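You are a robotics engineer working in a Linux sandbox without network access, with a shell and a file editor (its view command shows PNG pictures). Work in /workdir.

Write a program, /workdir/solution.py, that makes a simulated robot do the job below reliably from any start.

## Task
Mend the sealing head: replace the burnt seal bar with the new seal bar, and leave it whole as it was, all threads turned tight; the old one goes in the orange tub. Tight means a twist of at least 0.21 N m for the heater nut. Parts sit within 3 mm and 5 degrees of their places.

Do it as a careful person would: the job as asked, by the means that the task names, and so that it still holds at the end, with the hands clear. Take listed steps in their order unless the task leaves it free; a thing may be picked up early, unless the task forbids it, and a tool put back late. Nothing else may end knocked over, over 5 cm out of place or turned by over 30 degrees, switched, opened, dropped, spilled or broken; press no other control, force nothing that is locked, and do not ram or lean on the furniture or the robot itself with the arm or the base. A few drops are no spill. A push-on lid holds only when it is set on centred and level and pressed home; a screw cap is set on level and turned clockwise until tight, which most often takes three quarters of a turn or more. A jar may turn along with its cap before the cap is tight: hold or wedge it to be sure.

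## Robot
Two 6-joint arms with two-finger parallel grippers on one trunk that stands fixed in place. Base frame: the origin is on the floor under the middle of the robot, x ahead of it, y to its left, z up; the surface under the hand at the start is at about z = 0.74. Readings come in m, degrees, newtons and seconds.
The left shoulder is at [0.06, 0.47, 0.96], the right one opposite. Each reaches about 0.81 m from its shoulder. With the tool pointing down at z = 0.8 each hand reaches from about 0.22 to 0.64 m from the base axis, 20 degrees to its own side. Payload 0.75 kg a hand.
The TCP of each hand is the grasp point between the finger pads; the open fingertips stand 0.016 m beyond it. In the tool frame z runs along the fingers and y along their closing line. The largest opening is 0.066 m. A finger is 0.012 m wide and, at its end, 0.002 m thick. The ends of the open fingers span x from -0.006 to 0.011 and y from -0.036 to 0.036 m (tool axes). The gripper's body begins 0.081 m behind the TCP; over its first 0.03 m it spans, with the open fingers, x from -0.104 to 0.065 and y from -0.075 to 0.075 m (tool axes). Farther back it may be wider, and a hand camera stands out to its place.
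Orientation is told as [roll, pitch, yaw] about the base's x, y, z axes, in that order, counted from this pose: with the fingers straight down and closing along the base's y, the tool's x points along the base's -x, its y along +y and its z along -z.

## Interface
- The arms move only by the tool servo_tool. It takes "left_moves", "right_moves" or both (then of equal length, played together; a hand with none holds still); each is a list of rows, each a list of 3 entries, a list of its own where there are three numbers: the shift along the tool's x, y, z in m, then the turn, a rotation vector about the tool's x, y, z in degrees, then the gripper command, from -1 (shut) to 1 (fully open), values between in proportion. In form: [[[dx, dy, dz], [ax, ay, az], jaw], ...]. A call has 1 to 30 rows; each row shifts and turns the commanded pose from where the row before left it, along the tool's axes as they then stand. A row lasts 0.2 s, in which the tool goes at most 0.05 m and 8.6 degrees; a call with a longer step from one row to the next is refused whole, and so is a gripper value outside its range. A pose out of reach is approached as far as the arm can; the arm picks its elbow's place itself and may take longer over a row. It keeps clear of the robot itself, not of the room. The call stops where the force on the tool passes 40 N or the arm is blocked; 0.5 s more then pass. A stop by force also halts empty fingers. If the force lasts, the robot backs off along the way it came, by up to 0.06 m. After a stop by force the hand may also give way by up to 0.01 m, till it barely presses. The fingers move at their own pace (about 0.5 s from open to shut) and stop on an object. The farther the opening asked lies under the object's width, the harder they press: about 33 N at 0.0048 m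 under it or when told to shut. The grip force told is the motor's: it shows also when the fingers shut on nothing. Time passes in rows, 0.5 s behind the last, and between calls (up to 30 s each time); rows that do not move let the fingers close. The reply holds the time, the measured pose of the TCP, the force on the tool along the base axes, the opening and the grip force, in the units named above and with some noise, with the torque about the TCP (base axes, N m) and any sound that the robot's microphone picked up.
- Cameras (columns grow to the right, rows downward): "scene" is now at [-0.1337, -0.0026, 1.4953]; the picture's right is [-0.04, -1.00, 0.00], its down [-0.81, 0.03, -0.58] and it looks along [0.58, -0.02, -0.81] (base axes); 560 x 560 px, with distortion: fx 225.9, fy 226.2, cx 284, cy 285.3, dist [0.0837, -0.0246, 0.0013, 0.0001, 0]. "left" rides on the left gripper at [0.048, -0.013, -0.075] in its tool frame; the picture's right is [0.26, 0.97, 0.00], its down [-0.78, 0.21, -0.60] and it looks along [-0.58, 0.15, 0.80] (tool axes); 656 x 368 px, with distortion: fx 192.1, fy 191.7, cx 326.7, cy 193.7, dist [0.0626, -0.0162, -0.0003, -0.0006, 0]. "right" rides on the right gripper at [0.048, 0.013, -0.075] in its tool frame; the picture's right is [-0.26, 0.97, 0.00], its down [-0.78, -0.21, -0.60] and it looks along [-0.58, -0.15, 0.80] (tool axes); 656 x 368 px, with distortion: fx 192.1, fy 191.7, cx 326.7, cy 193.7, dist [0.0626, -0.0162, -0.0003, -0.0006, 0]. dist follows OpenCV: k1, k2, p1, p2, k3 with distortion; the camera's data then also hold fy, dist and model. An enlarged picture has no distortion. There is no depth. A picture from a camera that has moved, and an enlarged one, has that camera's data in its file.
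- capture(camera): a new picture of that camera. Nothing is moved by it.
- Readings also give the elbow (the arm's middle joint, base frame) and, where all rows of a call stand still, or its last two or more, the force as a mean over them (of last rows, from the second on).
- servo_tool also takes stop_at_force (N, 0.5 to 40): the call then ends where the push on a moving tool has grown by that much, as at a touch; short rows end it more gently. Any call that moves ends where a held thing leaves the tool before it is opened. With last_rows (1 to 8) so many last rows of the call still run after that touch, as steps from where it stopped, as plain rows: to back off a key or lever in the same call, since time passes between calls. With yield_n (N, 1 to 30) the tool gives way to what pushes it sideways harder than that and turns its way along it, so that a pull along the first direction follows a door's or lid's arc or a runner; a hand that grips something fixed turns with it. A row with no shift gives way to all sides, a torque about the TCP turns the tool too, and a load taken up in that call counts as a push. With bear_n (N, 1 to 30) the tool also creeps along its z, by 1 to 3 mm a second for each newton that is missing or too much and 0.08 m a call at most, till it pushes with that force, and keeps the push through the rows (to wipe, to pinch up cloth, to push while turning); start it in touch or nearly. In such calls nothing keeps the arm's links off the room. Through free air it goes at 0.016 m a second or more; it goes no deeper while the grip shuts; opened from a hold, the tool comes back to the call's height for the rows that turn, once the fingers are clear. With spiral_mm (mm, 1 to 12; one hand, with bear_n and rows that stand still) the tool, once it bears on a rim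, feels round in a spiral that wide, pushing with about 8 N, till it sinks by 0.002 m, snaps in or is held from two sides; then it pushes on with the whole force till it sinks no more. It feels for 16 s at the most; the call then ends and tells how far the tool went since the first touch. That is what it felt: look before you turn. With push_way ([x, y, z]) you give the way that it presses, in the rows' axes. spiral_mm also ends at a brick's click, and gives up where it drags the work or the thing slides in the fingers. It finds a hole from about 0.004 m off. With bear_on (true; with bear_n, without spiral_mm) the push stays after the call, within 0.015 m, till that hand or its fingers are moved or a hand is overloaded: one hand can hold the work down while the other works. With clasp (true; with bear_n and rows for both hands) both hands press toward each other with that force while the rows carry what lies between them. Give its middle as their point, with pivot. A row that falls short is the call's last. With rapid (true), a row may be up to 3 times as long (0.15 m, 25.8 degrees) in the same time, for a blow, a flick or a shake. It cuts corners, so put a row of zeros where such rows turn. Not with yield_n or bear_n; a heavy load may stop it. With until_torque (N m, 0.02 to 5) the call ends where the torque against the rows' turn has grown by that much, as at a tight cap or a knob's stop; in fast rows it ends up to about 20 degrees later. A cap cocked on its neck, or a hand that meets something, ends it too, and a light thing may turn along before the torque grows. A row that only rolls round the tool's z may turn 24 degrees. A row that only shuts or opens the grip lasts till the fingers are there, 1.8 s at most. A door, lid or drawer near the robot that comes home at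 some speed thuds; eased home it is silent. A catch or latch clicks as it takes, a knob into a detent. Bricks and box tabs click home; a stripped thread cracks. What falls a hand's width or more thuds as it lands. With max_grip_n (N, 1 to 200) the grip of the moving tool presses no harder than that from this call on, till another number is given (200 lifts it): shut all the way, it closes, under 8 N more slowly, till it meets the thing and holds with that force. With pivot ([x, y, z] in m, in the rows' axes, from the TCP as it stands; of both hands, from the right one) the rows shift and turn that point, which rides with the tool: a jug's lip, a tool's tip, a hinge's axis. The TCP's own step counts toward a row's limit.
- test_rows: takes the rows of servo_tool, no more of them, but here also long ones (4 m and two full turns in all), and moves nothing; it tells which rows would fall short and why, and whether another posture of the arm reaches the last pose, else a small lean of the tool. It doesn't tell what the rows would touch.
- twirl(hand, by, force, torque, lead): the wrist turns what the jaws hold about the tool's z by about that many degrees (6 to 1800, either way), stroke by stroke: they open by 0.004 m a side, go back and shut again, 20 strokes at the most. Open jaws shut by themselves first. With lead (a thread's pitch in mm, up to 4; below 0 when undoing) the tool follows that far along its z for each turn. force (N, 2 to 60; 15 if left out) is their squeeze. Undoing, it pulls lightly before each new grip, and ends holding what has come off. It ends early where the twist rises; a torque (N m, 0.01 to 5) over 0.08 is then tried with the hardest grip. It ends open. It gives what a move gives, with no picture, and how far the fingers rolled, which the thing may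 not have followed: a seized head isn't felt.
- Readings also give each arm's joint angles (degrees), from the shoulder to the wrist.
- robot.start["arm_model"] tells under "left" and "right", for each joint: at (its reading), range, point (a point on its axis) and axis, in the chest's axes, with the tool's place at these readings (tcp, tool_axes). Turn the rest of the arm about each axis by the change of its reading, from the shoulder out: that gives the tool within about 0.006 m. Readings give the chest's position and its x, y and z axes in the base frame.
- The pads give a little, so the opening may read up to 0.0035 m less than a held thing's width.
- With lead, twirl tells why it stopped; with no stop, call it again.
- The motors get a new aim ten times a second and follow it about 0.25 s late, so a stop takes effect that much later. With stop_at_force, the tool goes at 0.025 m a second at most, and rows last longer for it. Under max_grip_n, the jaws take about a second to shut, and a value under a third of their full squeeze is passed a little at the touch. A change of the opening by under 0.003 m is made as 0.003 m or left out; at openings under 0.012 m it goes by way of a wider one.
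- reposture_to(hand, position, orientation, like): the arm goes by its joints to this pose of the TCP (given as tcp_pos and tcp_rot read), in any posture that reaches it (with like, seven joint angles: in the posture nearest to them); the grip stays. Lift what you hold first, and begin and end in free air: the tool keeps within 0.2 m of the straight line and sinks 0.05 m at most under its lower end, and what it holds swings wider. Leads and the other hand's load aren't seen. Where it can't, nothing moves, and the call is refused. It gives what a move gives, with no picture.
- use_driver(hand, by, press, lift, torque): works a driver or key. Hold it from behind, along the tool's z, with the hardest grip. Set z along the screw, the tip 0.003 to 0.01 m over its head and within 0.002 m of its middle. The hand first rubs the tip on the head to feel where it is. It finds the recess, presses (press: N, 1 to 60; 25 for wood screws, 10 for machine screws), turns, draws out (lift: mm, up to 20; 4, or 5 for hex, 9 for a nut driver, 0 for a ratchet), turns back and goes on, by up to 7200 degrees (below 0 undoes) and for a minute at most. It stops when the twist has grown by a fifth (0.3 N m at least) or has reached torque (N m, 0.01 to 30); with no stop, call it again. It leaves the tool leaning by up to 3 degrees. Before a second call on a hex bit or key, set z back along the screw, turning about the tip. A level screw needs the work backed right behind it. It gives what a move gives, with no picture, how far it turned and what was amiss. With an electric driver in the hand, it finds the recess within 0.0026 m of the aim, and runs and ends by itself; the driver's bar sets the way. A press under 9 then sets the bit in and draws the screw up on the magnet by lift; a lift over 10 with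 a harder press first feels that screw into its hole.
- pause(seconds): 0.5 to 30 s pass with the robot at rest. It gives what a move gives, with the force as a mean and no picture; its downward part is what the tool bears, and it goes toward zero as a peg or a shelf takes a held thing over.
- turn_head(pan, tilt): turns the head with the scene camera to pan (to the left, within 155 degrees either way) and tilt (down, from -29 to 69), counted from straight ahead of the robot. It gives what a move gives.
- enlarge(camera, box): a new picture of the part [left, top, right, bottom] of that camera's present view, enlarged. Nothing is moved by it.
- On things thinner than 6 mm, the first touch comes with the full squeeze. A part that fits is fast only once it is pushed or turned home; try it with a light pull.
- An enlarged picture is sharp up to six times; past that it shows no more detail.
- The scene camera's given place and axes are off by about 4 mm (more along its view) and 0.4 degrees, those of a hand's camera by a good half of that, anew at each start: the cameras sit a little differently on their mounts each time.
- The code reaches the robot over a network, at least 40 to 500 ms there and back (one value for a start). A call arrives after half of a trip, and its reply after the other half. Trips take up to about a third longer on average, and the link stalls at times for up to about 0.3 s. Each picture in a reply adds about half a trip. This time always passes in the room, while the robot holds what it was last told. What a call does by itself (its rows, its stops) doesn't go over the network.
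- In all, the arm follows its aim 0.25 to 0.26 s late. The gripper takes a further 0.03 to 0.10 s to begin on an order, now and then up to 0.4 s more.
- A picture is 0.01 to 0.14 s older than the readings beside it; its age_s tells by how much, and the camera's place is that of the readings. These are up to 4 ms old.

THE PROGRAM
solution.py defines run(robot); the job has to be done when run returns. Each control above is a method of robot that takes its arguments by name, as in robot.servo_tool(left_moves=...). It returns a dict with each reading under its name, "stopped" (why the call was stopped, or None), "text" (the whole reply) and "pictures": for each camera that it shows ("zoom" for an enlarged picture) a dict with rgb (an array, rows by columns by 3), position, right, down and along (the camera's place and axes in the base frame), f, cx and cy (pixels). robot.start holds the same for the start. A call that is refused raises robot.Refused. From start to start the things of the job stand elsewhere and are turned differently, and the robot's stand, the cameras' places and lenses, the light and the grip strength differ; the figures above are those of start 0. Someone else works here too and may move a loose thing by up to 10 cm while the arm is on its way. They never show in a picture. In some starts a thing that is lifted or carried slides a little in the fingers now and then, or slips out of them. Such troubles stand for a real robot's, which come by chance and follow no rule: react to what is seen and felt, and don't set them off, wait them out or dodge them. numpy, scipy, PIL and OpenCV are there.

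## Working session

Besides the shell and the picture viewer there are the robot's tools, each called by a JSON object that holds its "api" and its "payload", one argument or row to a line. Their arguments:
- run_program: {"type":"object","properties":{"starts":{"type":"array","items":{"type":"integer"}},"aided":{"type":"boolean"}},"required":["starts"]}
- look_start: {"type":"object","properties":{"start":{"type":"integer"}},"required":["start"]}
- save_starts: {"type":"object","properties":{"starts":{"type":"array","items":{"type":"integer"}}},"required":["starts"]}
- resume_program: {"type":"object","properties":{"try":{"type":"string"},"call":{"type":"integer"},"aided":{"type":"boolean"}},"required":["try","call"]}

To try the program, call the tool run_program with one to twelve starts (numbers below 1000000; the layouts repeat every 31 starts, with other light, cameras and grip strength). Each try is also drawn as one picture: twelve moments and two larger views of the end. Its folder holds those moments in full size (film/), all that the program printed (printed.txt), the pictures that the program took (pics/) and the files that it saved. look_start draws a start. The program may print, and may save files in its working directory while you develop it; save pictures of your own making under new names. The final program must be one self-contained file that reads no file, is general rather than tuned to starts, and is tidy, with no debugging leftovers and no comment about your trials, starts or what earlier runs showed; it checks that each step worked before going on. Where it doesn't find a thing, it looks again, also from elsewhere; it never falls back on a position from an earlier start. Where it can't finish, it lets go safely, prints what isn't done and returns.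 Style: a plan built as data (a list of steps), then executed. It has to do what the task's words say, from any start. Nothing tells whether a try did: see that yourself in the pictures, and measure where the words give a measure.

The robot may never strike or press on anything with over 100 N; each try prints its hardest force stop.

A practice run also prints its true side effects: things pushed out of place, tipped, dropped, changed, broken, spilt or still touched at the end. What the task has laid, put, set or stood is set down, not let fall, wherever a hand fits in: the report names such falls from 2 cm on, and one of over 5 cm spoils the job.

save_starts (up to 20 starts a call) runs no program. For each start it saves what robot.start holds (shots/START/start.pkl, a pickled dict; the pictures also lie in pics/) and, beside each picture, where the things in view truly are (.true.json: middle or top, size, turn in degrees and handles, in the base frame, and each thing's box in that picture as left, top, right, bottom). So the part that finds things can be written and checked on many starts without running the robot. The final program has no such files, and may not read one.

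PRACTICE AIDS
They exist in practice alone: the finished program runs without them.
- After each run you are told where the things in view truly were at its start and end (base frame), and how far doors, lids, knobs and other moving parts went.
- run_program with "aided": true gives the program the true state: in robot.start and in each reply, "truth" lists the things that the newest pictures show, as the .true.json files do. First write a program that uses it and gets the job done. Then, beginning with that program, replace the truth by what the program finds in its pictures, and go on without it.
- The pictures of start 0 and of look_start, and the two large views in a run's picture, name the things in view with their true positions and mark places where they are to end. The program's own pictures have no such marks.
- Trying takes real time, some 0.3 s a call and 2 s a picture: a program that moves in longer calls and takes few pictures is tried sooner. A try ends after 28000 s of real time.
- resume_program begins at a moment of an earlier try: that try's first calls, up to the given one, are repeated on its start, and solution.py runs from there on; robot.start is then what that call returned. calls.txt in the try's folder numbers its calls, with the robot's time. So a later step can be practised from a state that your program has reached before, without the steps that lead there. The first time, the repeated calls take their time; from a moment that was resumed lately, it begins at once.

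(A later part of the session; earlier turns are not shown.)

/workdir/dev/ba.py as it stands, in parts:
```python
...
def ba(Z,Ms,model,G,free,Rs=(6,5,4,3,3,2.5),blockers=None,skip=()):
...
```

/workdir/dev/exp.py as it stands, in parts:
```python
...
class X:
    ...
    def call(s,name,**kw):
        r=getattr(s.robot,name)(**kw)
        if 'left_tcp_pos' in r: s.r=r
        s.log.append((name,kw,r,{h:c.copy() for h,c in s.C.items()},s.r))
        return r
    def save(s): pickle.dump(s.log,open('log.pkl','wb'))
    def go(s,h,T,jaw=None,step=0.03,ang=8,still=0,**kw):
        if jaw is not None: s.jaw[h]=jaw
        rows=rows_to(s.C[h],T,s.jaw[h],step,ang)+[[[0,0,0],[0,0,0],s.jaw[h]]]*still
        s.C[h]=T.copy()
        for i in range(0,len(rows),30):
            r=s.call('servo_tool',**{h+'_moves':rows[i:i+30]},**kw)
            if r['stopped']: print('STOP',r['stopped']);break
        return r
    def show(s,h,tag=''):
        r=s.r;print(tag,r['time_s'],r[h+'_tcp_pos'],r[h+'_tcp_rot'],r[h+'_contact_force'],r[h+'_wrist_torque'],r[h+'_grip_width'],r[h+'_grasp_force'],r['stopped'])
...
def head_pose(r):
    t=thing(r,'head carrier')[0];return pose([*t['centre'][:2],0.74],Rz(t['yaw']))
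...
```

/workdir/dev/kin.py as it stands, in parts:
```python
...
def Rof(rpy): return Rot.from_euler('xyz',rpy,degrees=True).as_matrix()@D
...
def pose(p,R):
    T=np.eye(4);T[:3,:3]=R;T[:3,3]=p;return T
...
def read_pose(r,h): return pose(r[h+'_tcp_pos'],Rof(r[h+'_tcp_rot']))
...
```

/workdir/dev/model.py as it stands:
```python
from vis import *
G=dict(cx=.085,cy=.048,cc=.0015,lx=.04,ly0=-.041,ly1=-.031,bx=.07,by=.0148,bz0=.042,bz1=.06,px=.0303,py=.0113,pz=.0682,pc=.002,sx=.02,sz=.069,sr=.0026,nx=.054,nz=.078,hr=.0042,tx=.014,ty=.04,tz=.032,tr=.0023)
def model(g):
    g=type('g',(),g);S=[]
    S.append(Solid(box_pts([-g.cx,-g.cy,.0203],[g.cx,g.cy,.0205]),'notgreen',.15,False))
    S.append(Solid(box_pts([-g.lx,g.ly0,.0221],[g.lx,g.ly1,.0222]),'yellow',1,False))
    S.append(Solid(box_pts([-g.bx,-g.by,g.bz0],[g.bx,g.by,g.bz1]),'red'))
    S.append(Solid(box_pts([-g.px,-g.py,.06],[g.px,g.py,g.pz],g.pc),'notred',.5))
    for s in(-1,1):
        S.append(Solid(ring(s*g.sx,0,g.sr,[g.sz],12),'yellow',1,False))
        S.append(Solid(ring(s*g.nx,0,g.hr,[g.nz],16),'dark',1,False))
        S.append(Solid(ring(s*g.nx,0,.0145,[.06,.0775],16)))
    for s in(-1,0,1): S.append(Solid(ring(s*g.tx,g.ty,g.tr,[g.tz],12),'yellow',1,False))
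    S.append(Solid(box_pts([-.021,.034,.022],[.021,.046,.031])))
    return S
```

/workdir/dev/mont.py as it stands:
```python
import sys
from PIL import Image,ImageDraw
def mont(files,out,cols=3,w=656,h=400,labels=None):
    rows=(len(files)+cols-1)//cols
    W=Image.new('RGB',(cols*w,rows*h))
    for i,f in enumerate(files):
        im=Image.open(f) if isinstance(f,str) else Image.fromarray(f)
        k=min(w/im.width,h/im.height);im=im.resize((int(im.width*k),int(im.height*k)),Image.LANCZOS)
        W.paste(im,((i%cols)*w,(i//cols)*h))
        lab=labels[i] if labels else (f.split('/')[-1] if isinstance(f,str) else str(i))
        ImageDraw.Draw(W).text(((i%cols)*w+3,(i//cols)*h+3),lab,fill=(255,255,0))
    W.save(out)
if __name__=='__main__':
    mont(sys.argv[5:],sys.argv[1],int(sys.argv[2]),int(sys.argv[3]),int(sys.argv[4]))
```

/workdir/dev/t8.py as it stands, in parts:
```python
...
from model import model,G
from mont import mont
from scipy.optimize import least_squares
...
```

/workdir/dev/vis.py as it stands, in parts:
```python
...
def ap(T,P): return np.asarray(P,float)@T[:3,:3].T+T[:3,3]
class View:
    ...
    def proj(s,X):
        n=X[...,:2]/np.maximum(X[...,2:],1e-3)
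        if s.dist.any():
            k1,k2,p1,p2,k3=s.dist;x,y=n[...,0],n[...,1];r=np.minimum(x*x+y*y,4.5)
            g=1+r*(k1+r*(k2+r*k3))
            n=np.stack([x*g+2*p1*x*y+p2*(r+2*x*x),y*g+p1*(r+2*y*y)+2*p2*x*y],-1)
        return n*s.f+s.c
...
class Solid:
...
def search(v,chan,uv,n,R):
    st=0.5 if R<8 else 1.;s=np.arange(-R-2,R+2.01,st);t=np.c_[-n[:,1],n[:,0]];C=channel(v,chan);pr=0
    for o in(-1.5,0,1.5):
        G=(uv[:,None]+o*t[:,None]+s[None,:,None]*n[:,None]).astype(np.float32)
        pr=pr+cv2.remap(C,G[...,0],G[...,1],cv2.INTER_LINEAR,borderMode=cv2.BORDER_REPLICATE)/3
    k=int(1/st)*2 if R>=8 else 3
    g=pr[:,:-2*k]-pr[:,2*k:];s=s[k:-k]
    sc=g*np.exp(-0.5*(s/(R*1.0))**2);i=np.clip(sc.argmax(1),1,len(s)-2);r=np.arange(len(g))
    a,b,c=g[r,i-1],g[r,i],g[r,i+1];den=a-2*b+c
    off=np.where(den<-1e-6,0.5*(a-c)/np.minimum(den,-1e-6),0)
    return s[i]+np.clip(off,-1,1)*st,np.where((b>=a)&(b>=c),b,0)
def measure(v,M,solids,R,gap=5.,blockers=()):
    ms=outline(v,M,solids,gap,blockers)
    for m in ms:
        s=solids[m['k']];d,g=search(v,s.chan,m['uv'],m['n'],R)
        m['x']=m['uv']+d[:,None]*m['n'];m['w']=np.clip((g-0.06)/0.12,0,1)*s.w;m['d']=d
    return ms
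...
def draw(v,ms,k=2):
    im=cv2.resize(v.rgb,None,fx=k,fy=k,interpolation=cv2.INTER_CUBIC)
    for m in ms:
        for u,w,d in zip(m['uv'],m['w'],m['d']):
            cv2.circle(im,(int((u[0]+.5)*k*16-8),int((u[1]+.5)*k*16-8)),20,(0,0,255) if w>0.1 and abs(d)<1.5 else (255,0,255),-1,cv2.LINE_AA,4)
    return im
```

View /workdir/dev/a.png

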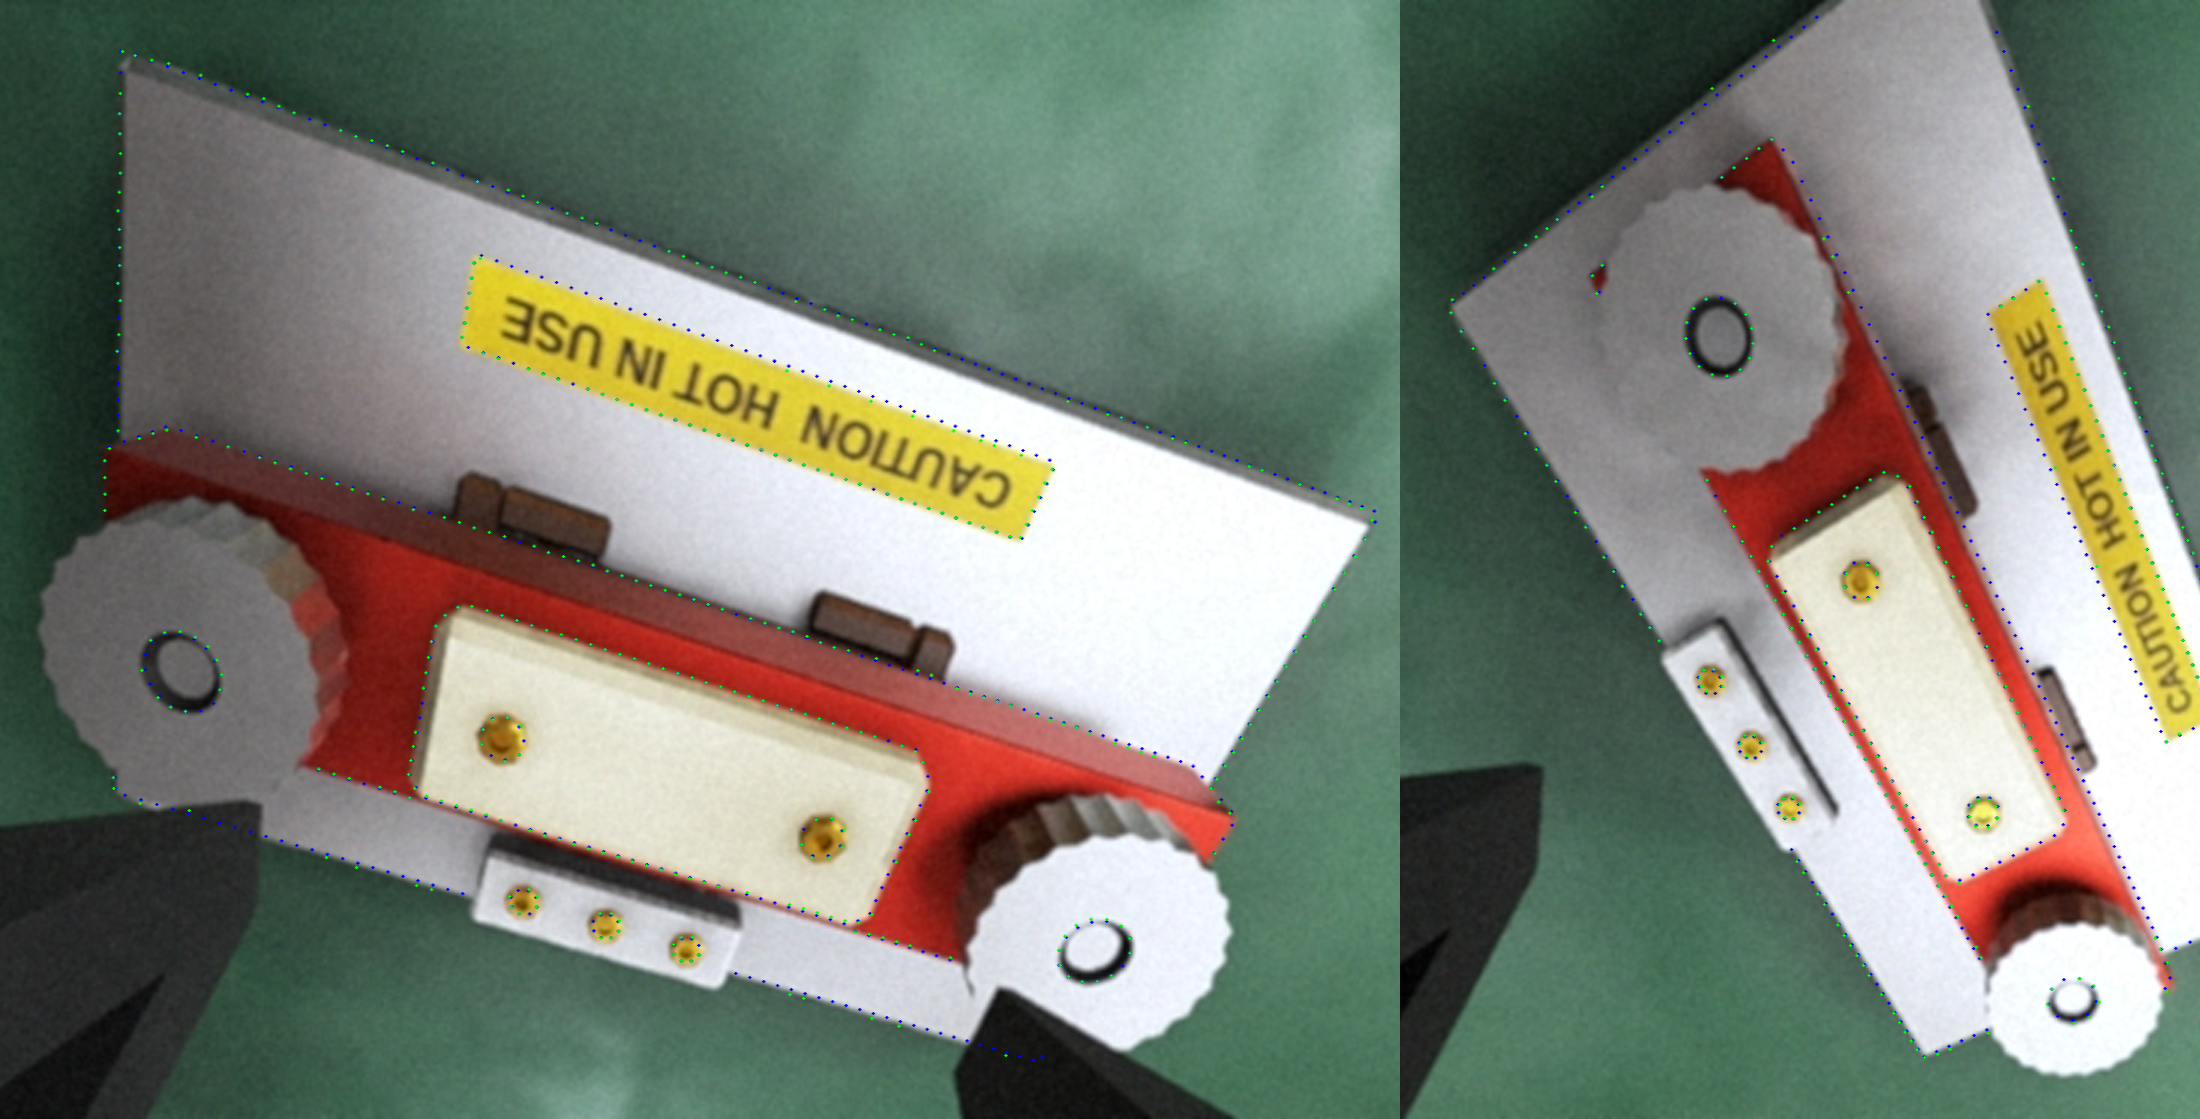

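```bash
cd /workdir; python3 - <<'E'
import re
s=open('dev/vis.py').read()
s=s.replace("s=np.arange(-R-2,R+2.01,st)","s=np.arange(-R-3,R+3.01,st)")
s=s.replace("k=int(1/st)*2 if R>=8 else 3","k=2 if R>=8 else 3")
open('dev/vis.py','w').write(s)
s=open('dev/model.py').read()
s=s.replace("cc=.0015","cz=.0205,lz=.0221").replace("ly0=-.041,ly1=-.031","ly0=-.0405,ly1=-.0315").replace(".0203],[g.cx,g.cy,.0205]","g.cz-.0001],[g.cx,g.cy,g.cz]").replace(".0221],[g.lx,g.ly1,.0222]","g.lz],[g.lx,g.ly1,g.lz+.0001]")
open('dev/model.py','w').write(s)
E
cat > dev/t7.py <<'E'
from ba import *
from model import model,G
L=pickle.load(open('runs/005_start0/log.pkl','rb'))
Z=[View(r['pictures']['zoom']) for n,kw,r,C,_ in L if n=='enlarge']
Ms=pickle.load(open('dev/Ms3.pkl','rb'))
G,Ms=ba(Z,Ms,model,G,[k for k in G if k not in('bx','lz')],skip=(17,23,25),Rs=(5,5,4,4,3,3,3,2,2,2))
pickle.dump(Ms,open('dev/Ms2.pkl','wb'));pickle.dump(G,open('dev/G.pkl','wb'))
E
python3 dev/t7.py; sed -i 's/^from mont import mont/G=pickle.load(open("dev\/G.pkl","rb"))/' dev/t8.py;  python3 dev/t8.py | awk 'NR<5 || NR>31'
```

```text
5 median px 0.426
5 median px 0.319
4 median px 0.311
4 median px 0.307
3 median px 0.227
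3 median px 0.223
3 median px 0.219
2 median px 0.165
2 median px 0.162
2 median px 0.16
{'cx': 86.0, 'cy': 48.52, 'cz': 19.65, 'lz': 22.1, 'lx': 39.98, 'ly0': -41.06, 'ly1': -31.53, 'bx': 70.0, 'by': 14.71, 'bz0': 41.23, 'bz1': 60.44, 'px': 30.51, 'py': 11.39, 'pz': 68.55, 'pc': 2.05, 'sx': 20.06, 'sz': 68.91, 'sr': 2.59, 'nx': 54.22, 'nz': 78.14, 'hr': 4.28, 'tx': 14.07, 'ty': 39.79, 'tz': 31.13, 'tr': 2.29}
[[0.2554, -0.7757, -0.5771, 0.0473], [0.9668, 0.2049, 0.1526, -0.0131], [-0.0001, -0.5969, 0.8023, -0.0751], [0.0, 0.0, 0.0, 1.0]]
[-1.18 -0.86  1.14  3.38 -0.95 -0.22] [ 1.41 -1.66 -3.77] [ 0.1  -0.09 -0.07] [ 0. -0. -0. -0.  0.  0.]
[-1.13 -0.87  1.28  3.29 -1.1  -0.16] [ 1.65 -1.06 -4.31] [ 0.12 -0.13 -0.1 ] [-0. -0. -0. -0.  0.  0.]
[-1.16 -2.92  3.21  3.33 -0.84 -0.18] [ 1.57 -2.17 -2.55] [ 0.16 -0.1  -0.08] [ 0.   -3.52  6.94 -6.79 -5.81  0.  ]
[-1.17 -2.94  3.02  3.34 -0.85 -0.2 ] [ 1.51 -2.4  -2.1 ] [ 0.17 -0.08 -0.07] [ 0.   -3.42  6.18 -7.75 -6.02  0.  ]
0 0.82 [-0.15  0.06 -0.35  0.16  0.04  0.07] [45. 42. 55.  0. 82.  0.]
1 0.68 [-0.04 -0.34 -0.23  0.21 -0.02  0.02] [45. 43. 55.  0. 82. 45.]
2 0.79 [-0.16 -0.33  0.03  0.25  0.15 -0.01] [45. 43. 56. -0. 82. 90.]
3 0.64 [ 0.01 -0.5   0.09  0.13  0.09 -0.02] [ 45.  43.  55.  -0.  82. 135.]
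4 0.81 [-0.02 -0.35  0.1   0.22  0.12  0.01] [45. 43. 56. -0. 82. 90.]
5 0.67 [-0.16 -0.14  0.07  0.17 -0.07  0.02] [45. 43. 56. -0. 82. 45.]
6 0.83 [ 0.11 -0.11 -0.06  0.19 -0.    0.08] [45. 43. 55. -0. 82.  0.]
7 0.79 [ 0.07  0.01 -0.13  0.17  0.04  0.11] [ 45.  43.  55.  -0.  82. -45.]
8 0.81 [ 0.17  0.15 -0.04  0.11 -0.01  0.06] [ 45.  43.  55.  -0.  82. -90.]
9 0.67 [-0.02 -0.12 -0.39  0.17 -0.01 -0.03] [  45.   43.   55.   -0.   82. -135.]
10 0.78 [ 0.09  0.03 -0.02  0.14  0.02  0.08] [ 45.  43.  55.  -0.  82. -90.]
11 0.8 [-0.06 -0.12 -0.23  0.16  0.01  0.1 ] [ 45.  43.  55.  -0.  82. -45.]
12 0.75 [-0.02 -0.2  -0.39  0.18  0.05  0.07] [45. 44. 59. -0. 76. -0.]
13 0.46 [ 0.13  0.28 -0.04 -0.14 -0.16  0.12] [45. 36. 76. -0. 70. -0.]
14 0.81 [-0.02 -1.12  0.04  0.42 -0.09  0.07] [45. 58. 31. -0. 91. -0.]
15 0.54 [ 0.47  0.71  0.15 -0.26 -0.37 -0.19] [45. 30. 90. -0. 61. -0.]
16 0.53 [ 0.06  0.74 -0.22 -0.73  0.17  0.02] [ 45.  25. 102.   0.  35.  -0.]
17 0.42 [ 0.99 -0.25  0.54 -2.23  0.17  0.71] [ 45.  22. 121.  -0.   8.  -0.]
18 0.61 [ 0.04  0.64 -0.39 -0.6  -0.2  -0.04] [45. 24. 87. -0. 68. -0.]
19 0.59 [-0.69  0.28 -0.55  0.15  0.12  0.3 ] [ 39.  40.  63.   0.  77. -61.]
20 0.75 [-0.15 -0.26  1.3   0.32 -0.39  0.02] [  29.   51.   50.   19.   85. -108.]
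21 0.7 [-1.04 -0.54  0.06  0.43  0.16  0.22] [36. 44. 44.  0. 93. -9.]
22 0.61 [ 1.55  0.27  0.58 -0.23 -0.07  0.03] [54. 28. 75. -0. 80. 53.]
23 0.3 [ 2.27 -0.1   1.34 -0.47 -0.31 -0.1 ] [ 51.  10. 110.  -0.  61.  51.]
24 0.51 [-0.02 -0.82  0.1  -1.74 -0.17 -0.27] [ 39.  -2. 125.   0.  57.  -6.]
25 0.34 [-4.67 -3.57  2.33 -0.76 -0.39  0.38] [ 19.  15. 102.   0.  63. -51.]
26 0.7 [ 0.82  0.82  0.89  0.05 -0.23  0.08] [54. 24. 57. -0. 98. 54.]
```

```bash
cd /workdir; cat > solution.py <<'E'
import sys;sys.path.insert(0,'/workdir/dev')
from exp import *
def run(robot):
    x=X(robot);H=head_pose(robot.start);c=H[:3,3]
    x.go('right',pose([0.40,-0.40,0.80],Rof([0,0,0])))
    x.go('left',pose([0.31,0.17,0.95],Rof([0,0,0])))
    x.go('left',pose([0.31,0.17,0.80],Rof([0,0,-45])))
    for h in('left','right'):
        for j in(1,.5,0,-.5,-1,1):
            x.go(h,x.C[h],jaw=j,still=4);x.show(h)
            x.call('enlarge',camera=h,box=[218,110,436,232])
    h='left'
    for p in([0.40,0.2,0.90],[0.44,0.085,0.90],[0.44,0.085,0.90],[0.40,0.12,0.90],[0.40,0.12,0.90],[0.40,0.12,0.87],[0.40,0.12,0.90]):
        try:
            r=x.call('reposture_to',hand=h,position=p,orientation=[0,0,-45],like=x.r[h+'_joint angles']);x.show(h,'rp');x.C[h]=pose(p,Rof([0,0,-45]))
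            x.go(h,x.C[h]);x.show(h)
        except robot.Refused as e: print(e)
    print(r['text'])
    r=x.call('test_rows',left_moves=[[[-0.1,0,0],[0,0,0],1],[[-0.1,0,0],[0,0,0],1],[[-0.1,0,0],[0,0,0],1]]);print(r['text'])
    x.save()
E
```

```text
(no output)
```

{"api": "run_program", "payload": {
  "starts": [0],
  "aided": true
}}

```text
start 0: the program ran to its end; ended at 60 s after 42 calls; force stops 0; side effects: none; picture: runs/006_start0/film.png
truly, at the start (base frame, m): head carrier middle [0.444, 0.085, 0.778], turned -135.0 degrees; new seal bar middle [0.374, 0.334, 0.758], turned -7.0 degrees; heater block middle [0.444, 0.085, 0.795], turned -135.0 degrees; heater nut middle [0.482, 0.123, 0.809], turned -135.0 degrees; heater nut middle [0.405, 0.047, 0.809], turned -135.0 degrees; burnt seal bar middle [0.444, 0.085, 0.772], turned -135.0 degrees; orange tub top [0.469, -0.193, 0.743], turned -61.0 degrees; orange tub middle [0.469, -0.193, 0.757], turned -61.0 degrees; repair kit board middle [0.397, 0.381, 0.744], turned -83.0 degrees; leaflet middle [0.72, 0.081, 0.873], turned -84.0 degrees
truly, at the end (base frame, m): head carrier middle [0.444, 0.085, 0.778], turned -135.0 degrees; new seal bar middle [0.374, 0.334, 0.758], turned -7.0 degrees; heater block middle [0.444, 0.085, 0.795], turned -135.0 degrees; heater nut middle [0.482, 0.123, 0.809], turned -135.0 degrees; heater nut middle [0.405, 0.047, 0.809], turned -135.0 degrees; burnt seal bar middle [0.444, 0.085, 0.772], turned -135.0 degrees; orange tub top [0.469, -0.193, 0.743], turned -61.0 degrees; orange tub middle [0.469, -0.193, 0.757], turned -61.0 degrees; repair kit board middle [0.397, 0.381, 0.744], turned -83.0 degrees; leaflet middle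 [0.72, 0.081, 0.873], turned -84.0 degrees
8, -0.14, -0.04] 0.0 25.1 None
 40.3 [0.4004, -0.3956, 0.7998] [1.1, 0.0, -0.2] [-0.1, 0.8, 0.3] [-0.02, -0.09, 0.02] 0.0657 0.0 None
rp 42.5 [0.3942, 0.2033, 0.8778] [-0.1, 2.8, -44.9] [0.7, -0.6, -5.0] [-0.07, -0.17, 0.03] 0.0657 0.1 None
 43.7 [0.3949, 0.2033, 0.879] [-0.1, 2.8, -44.8] [-0.1, 0.3, -4.6] [-0.1, -0.21, -0.01] 0.0657 0.1 None
rp 45.6 [0.4394, 0.088, 0.8933] [0.2, 0.8, -45.0] [-7.9, 8.4, -1.2] [-0.09, -0.17, -0.04] 0.0657 0.1 None
 46.8 [0.4395, 0.0877, 0.8933] [0.2, 0.8, -45.0] [-7.1, 8.4, -0.7] [-0.09, -0.15, -0.02] 0.0657 0.1 None
rp 48.0 [0.4396, 0.0876, 0.8933] [0.2, 0.8, -45.0] [-7.7, 8.3, -0.8] [-0.09, -0.13, -0.02] 0.0657 0.1 None
 49.2 [0.4395, 0.0876, 0.8932] [0.2, 0.8, -45.0] [-6.3, 6.3, -0.4] [-0.09, -0.14, -0.02] 0.0657 0.0 None
rp 50.9 [0.399, 0.1235, 0.8775] [0.2, 2.8, -44.9] [7.2, -7.4, -1.0] [0.15, 0.15, -0.04] 0.0657 0.0 None
 52.0 [0.3981, 0.1241, 0.8775] [0.2, 2.9, -44.9] [8.3, -6.9, -1.2] [0.16, 0.14, 0.03] 0.0657 0.0 None
rp 53.1 [0.398, 0.1241, 0.8776] [0.2, 2.9, -44.9] [7.6, -6.4, -1.3] [0.15, 0.12, -0.04] 0.0657 0.2 None
 54.3 [0.3979, 0.1241, 0.8778] [0.2, 2.8, -44.9] [7.3, -7.3, -1.0] [0.13, 0.05, -0.03] 0.0657 0.0 None
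rp 55.5 [0.4002, 0.1221, 0.8659] [0.2, 0.7, -44.9] [2.8, -1.5, 2.3] [0.14, 0.09, 0.0] 0.0657 0.2 None
 56.7 [0.3997, 0.1219, 0.8653] [0.2, 0.7, -44.9] [1.3, -0.8, 2.7] [0.15, 0.12, -0.04] 0.0657 0.1 None
rp 57.9 [0.3965, 0.1253, 0.8739] [0.2, 3.0, -44.9] [-0.4, 0.5, -4.4] [-0.12, -0.18, -0.02] 0.0657 0.0 None
 59.1 [0.3965, 0.125, 0.8746] [0.2, 3.0, -44.9] [0.6, -0.8, -2.9] [-0.13, -0.19, -0.05] 0.0657 0.0 None
time_s: 57.9
left_tcp_pos: [0.3965, 0.1253, 0.8739]
left_tcp_rot: [0.2, 3.0, -44.9]
left_contact_force: [-0.4, 0.5, -4.4]
left_wrist_torque: [-0.12, -0.18, -0.02]
left_grip_width: 0.0657
left_grasp_force: 0.0
left_joint angles: [45.8, 32.7, 0.0, 78.3, -0.2, 72.1, 0.9]
left_elbow: [0.208, 0.318, 1.1798]
right_tcp_pos: [0.4003, -0.3962, 0.7994]
right_tcp_rot: [1.1, 0.1, -0.3]
right_contact_force: [-0.5, 0.4, 0.3]
right_wrist_torque: [0.02, -0.03, 0.01]
right_grip_width: 0.0657
right_grasp_force: 0.1
right_joint angles: [11.6, 18.4, 0.0, 120.6, 1.7, 40.9, 10.6]
right_elbow: [0.208, -0.44, 1.2258]
chest position: [-0.0, -0.0001, 0.9602]
chest axes: [[1.0, 0.0, 0.0], [0.0, 1.0, 0.0], [0.0, 0.0, 1.0]]
head pan, tilt: [-2.1, 54.5]
left hand would fall short: row 2, 3 (row 2: joint 2 at its end (1 is at the shoulder); short by 0.1 m and 0.0 degrees; no clear posture reaches the last pose from here)
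```

```bash
cd /workdir; head -14 runs/006_start0/printed.txt; python3 dev/mont.py dev/a.png 3 656 373 $(ls runs/006_start0/pics/*zoom.png | sed -n '1,5p;7p;9,11p')
```

```text
 9.2 [0.3147, 0.1667, 0.8066] [0.2, -0.9, -44.7] [1.8, -0.6, 3.8] [0.09, 0.15, 0.06] 0.066 0.1 None
 12.1 [0.3136, 0.1665, 0.8056] [-0.1, -0.8, -45.2] [0.7, -1.4, 2.8] [0.22, 0.12, 0.0] 0.0502 0.1 None
 14.9 [0.3135, 0.1672, 0.8052] [0.2, -0.8, -44.7] [-0.8, -0.3, 2.2] [0.0, 0.05, 0.01] 0.033 0.1 None
 17.8 [0.313, 0.1673, 0.8046] [0.0, -0.6, -45.3] [-0.8, -0.3, 2.5] [0.06, -0.02, -0.01] 0.0158 0.0 None
 20.6 [0.3129, 0.1676, 0.8042] [0.0, -0.6, -45.0] [1.4, -0.6, 2.8] [0.14, 0.16, 0.0] 0.0 25.8 None
 23.7 [0.3127, 0.168, 0.8038] [0.0, -0.6, -44.9] [0.2, 0.0, 1.3] [0.1, 0.11, 0.0] 0.0657 0.0 None
 26.2 [0.4005, -0.3962, 0.8004] [0.8, -0.2, -0.3] [-0.9, -0.1, 2.0] [-0.05, 0.04, 0.01] 0.066 0.2 None
 29.0 [0.4002, -0.3955, 0.8004] [1.1, -0.1, -0.3] [0.1, 0.6, 1.7] [-0.08, 0.04, 0.05] 0.0502 0.1 None
 31.8 [0.4002, -0.3957, 0.8002] [1.1, -0.1, -0.3] [-1.9, -0.8, 1.2] [0.04, -0.11, -0.03] 0.033 0.0 None
 34.6 [0.4004, -0.3959, 0.8002] [1.0, -0.1, -0.2] [-2.9, 0.2, 0.9] [0.07, -0.11, -0.02] 0.0172 0.0 None
 37.3 [0.4004, -0.3961, 0.7999] [0.9, 0.0, -0.2] [-2.3, -1.0, 0.4] [0.08, -0.14, -0.04] 0.0 25.1 None
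 40.3 [0.4004, -0.3956, 0.7998] [1.1, 0.0, -0.2] [-0.1, 0.8, 0.3] [-0.02, -0.09, 0.02] 0.0657 0.0 None
rp 42.5 [0.3942, 0.2033, 0.8778] [-0.1, 2.8, -44.9] [0.7, -0.6, -5.0] [-0.07, -0.17, 0.03] 0.0657 0.1 None
 43.7 [0.3949, 0.2033, 0.879] [-0.1, 2.8, -44.8] [-0.1, 0.3, -4.6] [-0.1, -0.21, -0.01] 0.0657 0.1 None
```

View /workdir/dev/a.png

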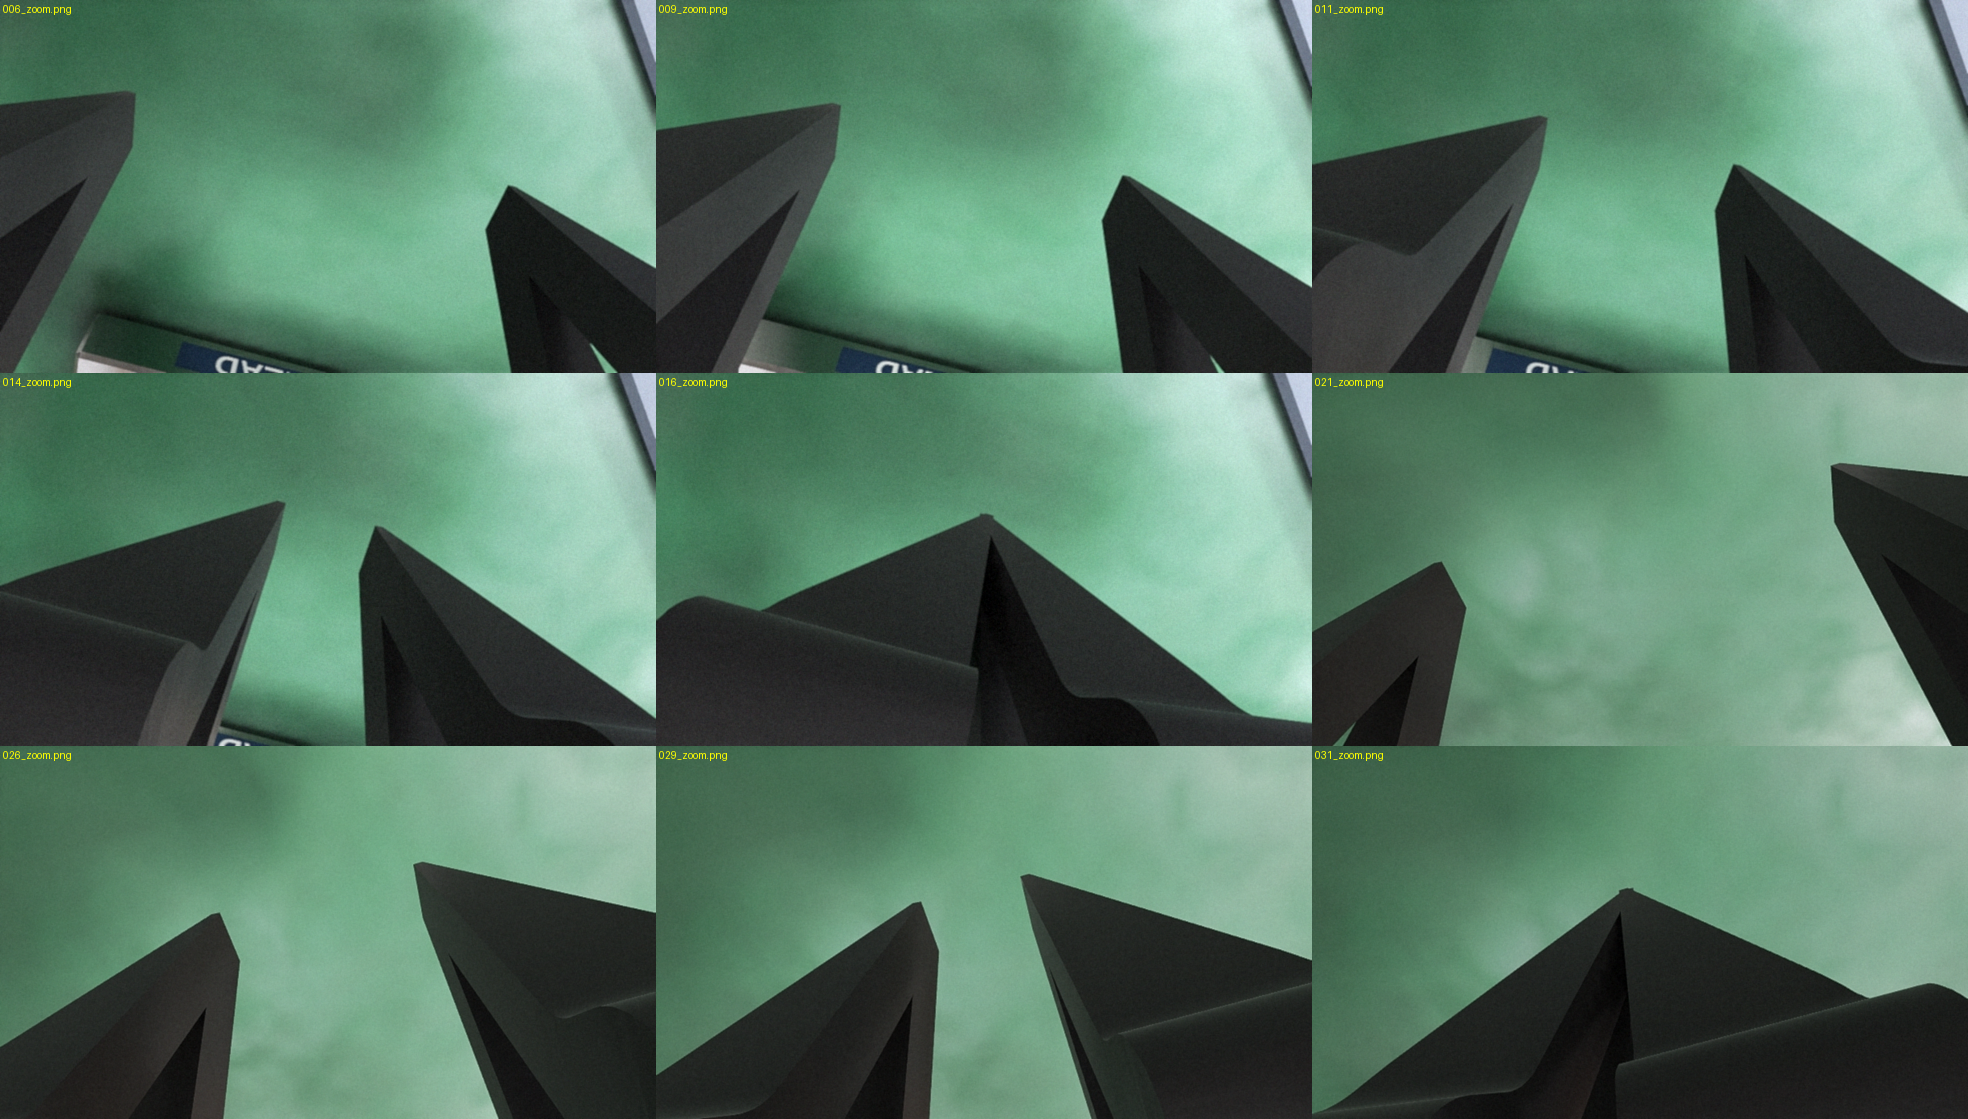

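```bash
cd /workdir; cat > dev/t10.py <<'E'
from ba import *
from mont import mont
from scipy.optimize import least_squares
L=pickle.load(open('runs/006_start0/log.pkl','rb'))
D_=[(kw['camera'],View(r['pictures']['zoom']),rr) for n,kw,r,C,rr in L if n=='enlarge']
D_=[(h,v,rr[h+'_grip_width'],inv(read_pose(rr,h))@v.T) for h,v,rr in D_]
for h,v,w,Xc in D_: print(h,w,Xc[:3,3]*1000,np.degrees(rv(Xc[:3,:3])))
X0={h:pose(np.mean([x[:3,3] for a,_,_,x in D_ if a==h],0),Rot.from_matrix([x[:3,:3] for a,_,_,x in D_ if a==h]).mean().as_matrix()) for h in('left','right')}
D_=[d for d in D_ if d[2]>.01]
# hand-picked tip corners for a first triangulation
for h,ws,pts in(('left',(.066,.033),[[(136,93),(235,118)],[(132,148),(227,168)],[(509,185),(422,164)],[(486,230),(403,210)]]),):
    v=D_[0][1]
    for k,(a,b) in enumerate(pts):
        s=-1 if k<2 else 1
        f=lambda p:np.r_[v.proj(ap(inv(X0[h]),p+[0,s*ws[0]/2,0]))-a,v.proj(ap(inv(X0[h]),p+[0,s*ws[1]/2,0]))-b]
        r=least_squares(f,[0,0,.016]);print(r.x*1000,r.fun)
F=dict(x1=.006,x0=-.006,y0=0,th=.002,xb=-.014,yb=0,xc=.014,yo=.018,dx=0)
def fing(g,w):
    g=type('g',(),g);S=[]
    for s in(-1,1):
        V=np.array([[g.x1,g.y0,.016],[g.x0,g.y0,.016],[g.x1,g.y0+g.th,.016],[g.x0,g.y0+g.th,.016],[g.xb,g.yb,-.02],[g.xc,g.yb,-.02],[g.xc,g.yo,-.02],[g.xb,g.yo,-.02]])
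        S.append(Solid((V+[s*g.dx,w/2,0])*[1,s,1],'dark',1,False,lambda P:P[:,2]>-.016))
    return S
t={h:np.zeros(3) for h in X0};free=['x0','y0','th','xb','yb','xc','yo','dx'];
def Mof(h,t): return inv(pose(t,np.eye(3))@X0[h])
for R in(40,40,30,20,15,10,8,6,4,3,2,2):
    MS=[measure(v,Mof(h,t[h]),fing(F,w),R,3.) for h,v,w,_ in D_]
    def unpack(x):
        g=dict(F);g.update(zip(free,x));g['x1']=-g['x0'];return g,dict(left=x[-6:-3],right=x[-3:])
    def f(x):
        g,t=unpack(x);o=[]
        for (h,v,w,_),ms in zip(D_,MS):
            S=fing(g,w)
            for m in ms:
                V=S[m['k']].V;P=V[m['a']]*(1-m['t'][:,None])+V[m['b']]*m['t'][:,None]
                o.append(((v.proj(ap(Mof(h,t[h]),P))-m['x'])*m['n']).sum(1)*m['w']*(1+2*(P[:,2]>.0159)))
        return np.concatenate(o+[(x-x0)*300])
    x0=np.r_[[F[k] for k in free],t['left'],t['right']]
    r=least_squares(f,x0,loss='cauchy',f_scale=R/3,x_scale=1e-3);F,t=unpack(r.x)
    print(R,np.median(abs(r.fun)).round(2),{k:round(float(v)*1000,2) for k,v in F.items()},t['left']*1000,t['right']*1000)
print('wrist-axis estimate',X0['left'][:3,:3]@[1.51,-2.4,-2.1],X0['left'][:3,:3]@[1.65,-1.06,-4.31])
mont([draw(v,measure(v,Mof(h,t[h]),fing(F,w),2)) for h,v,w,_ in [D_[i] for i in(0,3,5,7)]],'dev/a.png',2,900,512)
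print({h:X0[h].round(4).tolist() for h in X0})
E
python3 dev/t10.py
```

```text
left 0.066 [ 47.55 -13.48 -75.  ] [-31.11 -24.03  72.42]
left 0.0502 [ 47.21 -13.24 -75.04] [-31.18 -24.01  72.52]
left 0.033 [ 47.25 -13.2  -75.01] [-31.15 -23.97  72.51]
left 0.0158 [ 47.37 -13.4  -75.3 ] [-31.2  -24.05  72.44]
left 0.0 [ 47.51 -13.36 -75.1 ] [-31.18 -24.05  72.47]
left 0.0657 [ 47.32 -13.35 -75.1 ] [-31.16 -24.03  72.51]
right 0.066 [ 47.    12.9  -74.69] [-25.68 -33.43 100.84]
right 0.0502 [ 47.03  13.09 -74.54] [-25.68 -33.46 100.83]
right 0.033 [ 46.93  13.19 -74.64] [-25.64 -33.48 100.78]
right 0.0172 [ 47.01  13.14 -74.56] [-25.67 -33.45 100.85]
right 0.0 [ 47.14  13.01 -74.9 ] [-25.7  -33.41 100.8 ]
right 0.0657 [ 47.14  13.08 -74.86] [-25.67 -33.45 100.81]
[ 3.97 -1.42 18.53] [-0.11  0.46  0.11 -0.47]
[-5.61 -1.2  17.75] [ 0.18 -0.81 -0.19  0.83]
[ 4.6  -1.38 16.74] [-0.01  0.04  0.01 -0.03]
[-5.14 -1.55 16.4 ] [ 0.12 -0.51 -0.11  0.5 ]
40 0.61 {'x1': 4.86, 'x0': -4.86, 'y0': -0.1, 'th': 2.04, 'xb': -17.91, 'yb': 3.27, 'xc': 11.69, 'yo': 18.84, 'dx': -0.07} [ 0.52  1.33 -0.99] [-1.3   0.09  2.65]
40 0.73 {'x1': 5.0, 'x0': -5.0, 'y0': -0.16, 'th': 1.71, 'xb': -19.72, 'yb': 4.77, 'xc': 11.53, 'yo': 18.94, 'dx': -0.04} [ 0.28  1.5  -0.62] [-1.24  0.12  2.65]
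30 0.66 {'x1': 5.01, 'x0': -5.01, 'y0': -0.12, 'th': 1.74, 'xb': -19.84, 'yb': 4.71, 'xc': 11.52, 'yo': 18.99, 'dx': -0.04} [ 0.39  1.43 -0.87] [-1.21  0.12  2.6 ]
20 0.5 {'x1': 4.97, 'x0': -4.97, 'y0': -0.06, 'th': 1.72, 'xb': -19.56, 'yb': 4.23, 'xc': 11.47, 'yo': 19.07, 'dx': -0.03} [ 0.55  1.31 -1.28] [-1.22  0.12  2.51]
15 0.45 {'x1': 4.98, 'x0': -4.98, 'y0': -0.07, 'th': 1.72, 'xb': -18.93, 'yb': 3.94, 'xc': 11.47, 'yo': 19.11, 'dx': -0.03} [ 0.57  1.29 -1.28] [-1.22  0.11  2.55]
10 0.39 {'x1': 4.98, 'x0': -4.98, 'y0': -0.08, 'th': 1.78, 'xb': -18.31, 'yb': 3.67, 'xc': 11.5, 'yo': 19.06, 'dx': -0.04} [ 0.57  1.29 -1.25] [-1.23  0.09  2.61]
8 0.38 {'x1': 4.98, 'x0': -4.98, 'y0': -0.08, 'th': 1.78, 'xb': -18.27, 'yb': 3.65, 'xc': 11.49, 'yo': 19.07, 'dx': -0.04} [ 0.57  1.28 -1.24] [-1.23  0.08  2.62]
6 0.37 {'x1': 4.97, 'x0': -4.97, 'y0': -0.1, 'th': 1.83, 'xb': -18.22, 'yb': 3.62, 'xc': 11.48, 'yo': 19.08, 'dx': -0.04} [ 0.54  1.29 -1.17] [-1.26  0.07  2.67]
4 0.32 {'x1': 4.93, 'x0': -4.93, 'y0': -0.11, 'th': 1.99, 'xb': -18.39, 'yb': 3.7, 'xc': 11.54, 'yo': 19.04, 'dx': -0.05} [ 0.56  1.29 -1.12] [-1.24  0.07  2.71]
3 0.25 {'x1': 4.91, 'x0': -4.91, 'y0': -0.13, 'th': 2.05, 'xb': -18.26, 'yb': 3.63, 'xc': 11.56, 'yo': 18.99, 'dx': -0.05} [ 0.55  1.29 -1.09] [-1.25  0.06  2.74]
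2 0.09 {'x1': 4.9, 'x0': -4.9, 'y0': -0.14, 'th': 2.05, 'xb': -18.36, 'yb': 3.68, 'xc': 11.55, 'yo': 19.02, 'dx': -0.06} [ 0.54  1.29 -1.06] [-1.26  0.05  2.77]
2 0.11 {'x1': 4.89, 'x0': -4.89, 'y0': -0.16, 'th': 2.13, 'xb': -18.33, 'yb': 3.65, 'xc': 11.53, 'yo': 19.06, 'dx': -0.05} [ 0.53  1.3  -1.03] [-1.28  0.05  2.81]
wrist-axis estimate [ 3.46  0.65 -0.25] [ 3.73  0.72 -2.82]
{'left': [[0.2551, -0.7756, -0.5774, 0.0474], [0.9669, 0.2048, 0.1522, -0.0133], [0.0002, -0.5971, 0.8022, -0.0751], [0.0, 0.0, 0.0, 1.0]], 'right': [[-0.2568, -0.7752, -0.5772, 0.047], [0.9665, -0.2056, -0.1538, 0.0131], [0.0006, -0.5973, 0.802, -0.0747], [0.0, 0.0, 0.0, 1.0]]}
```

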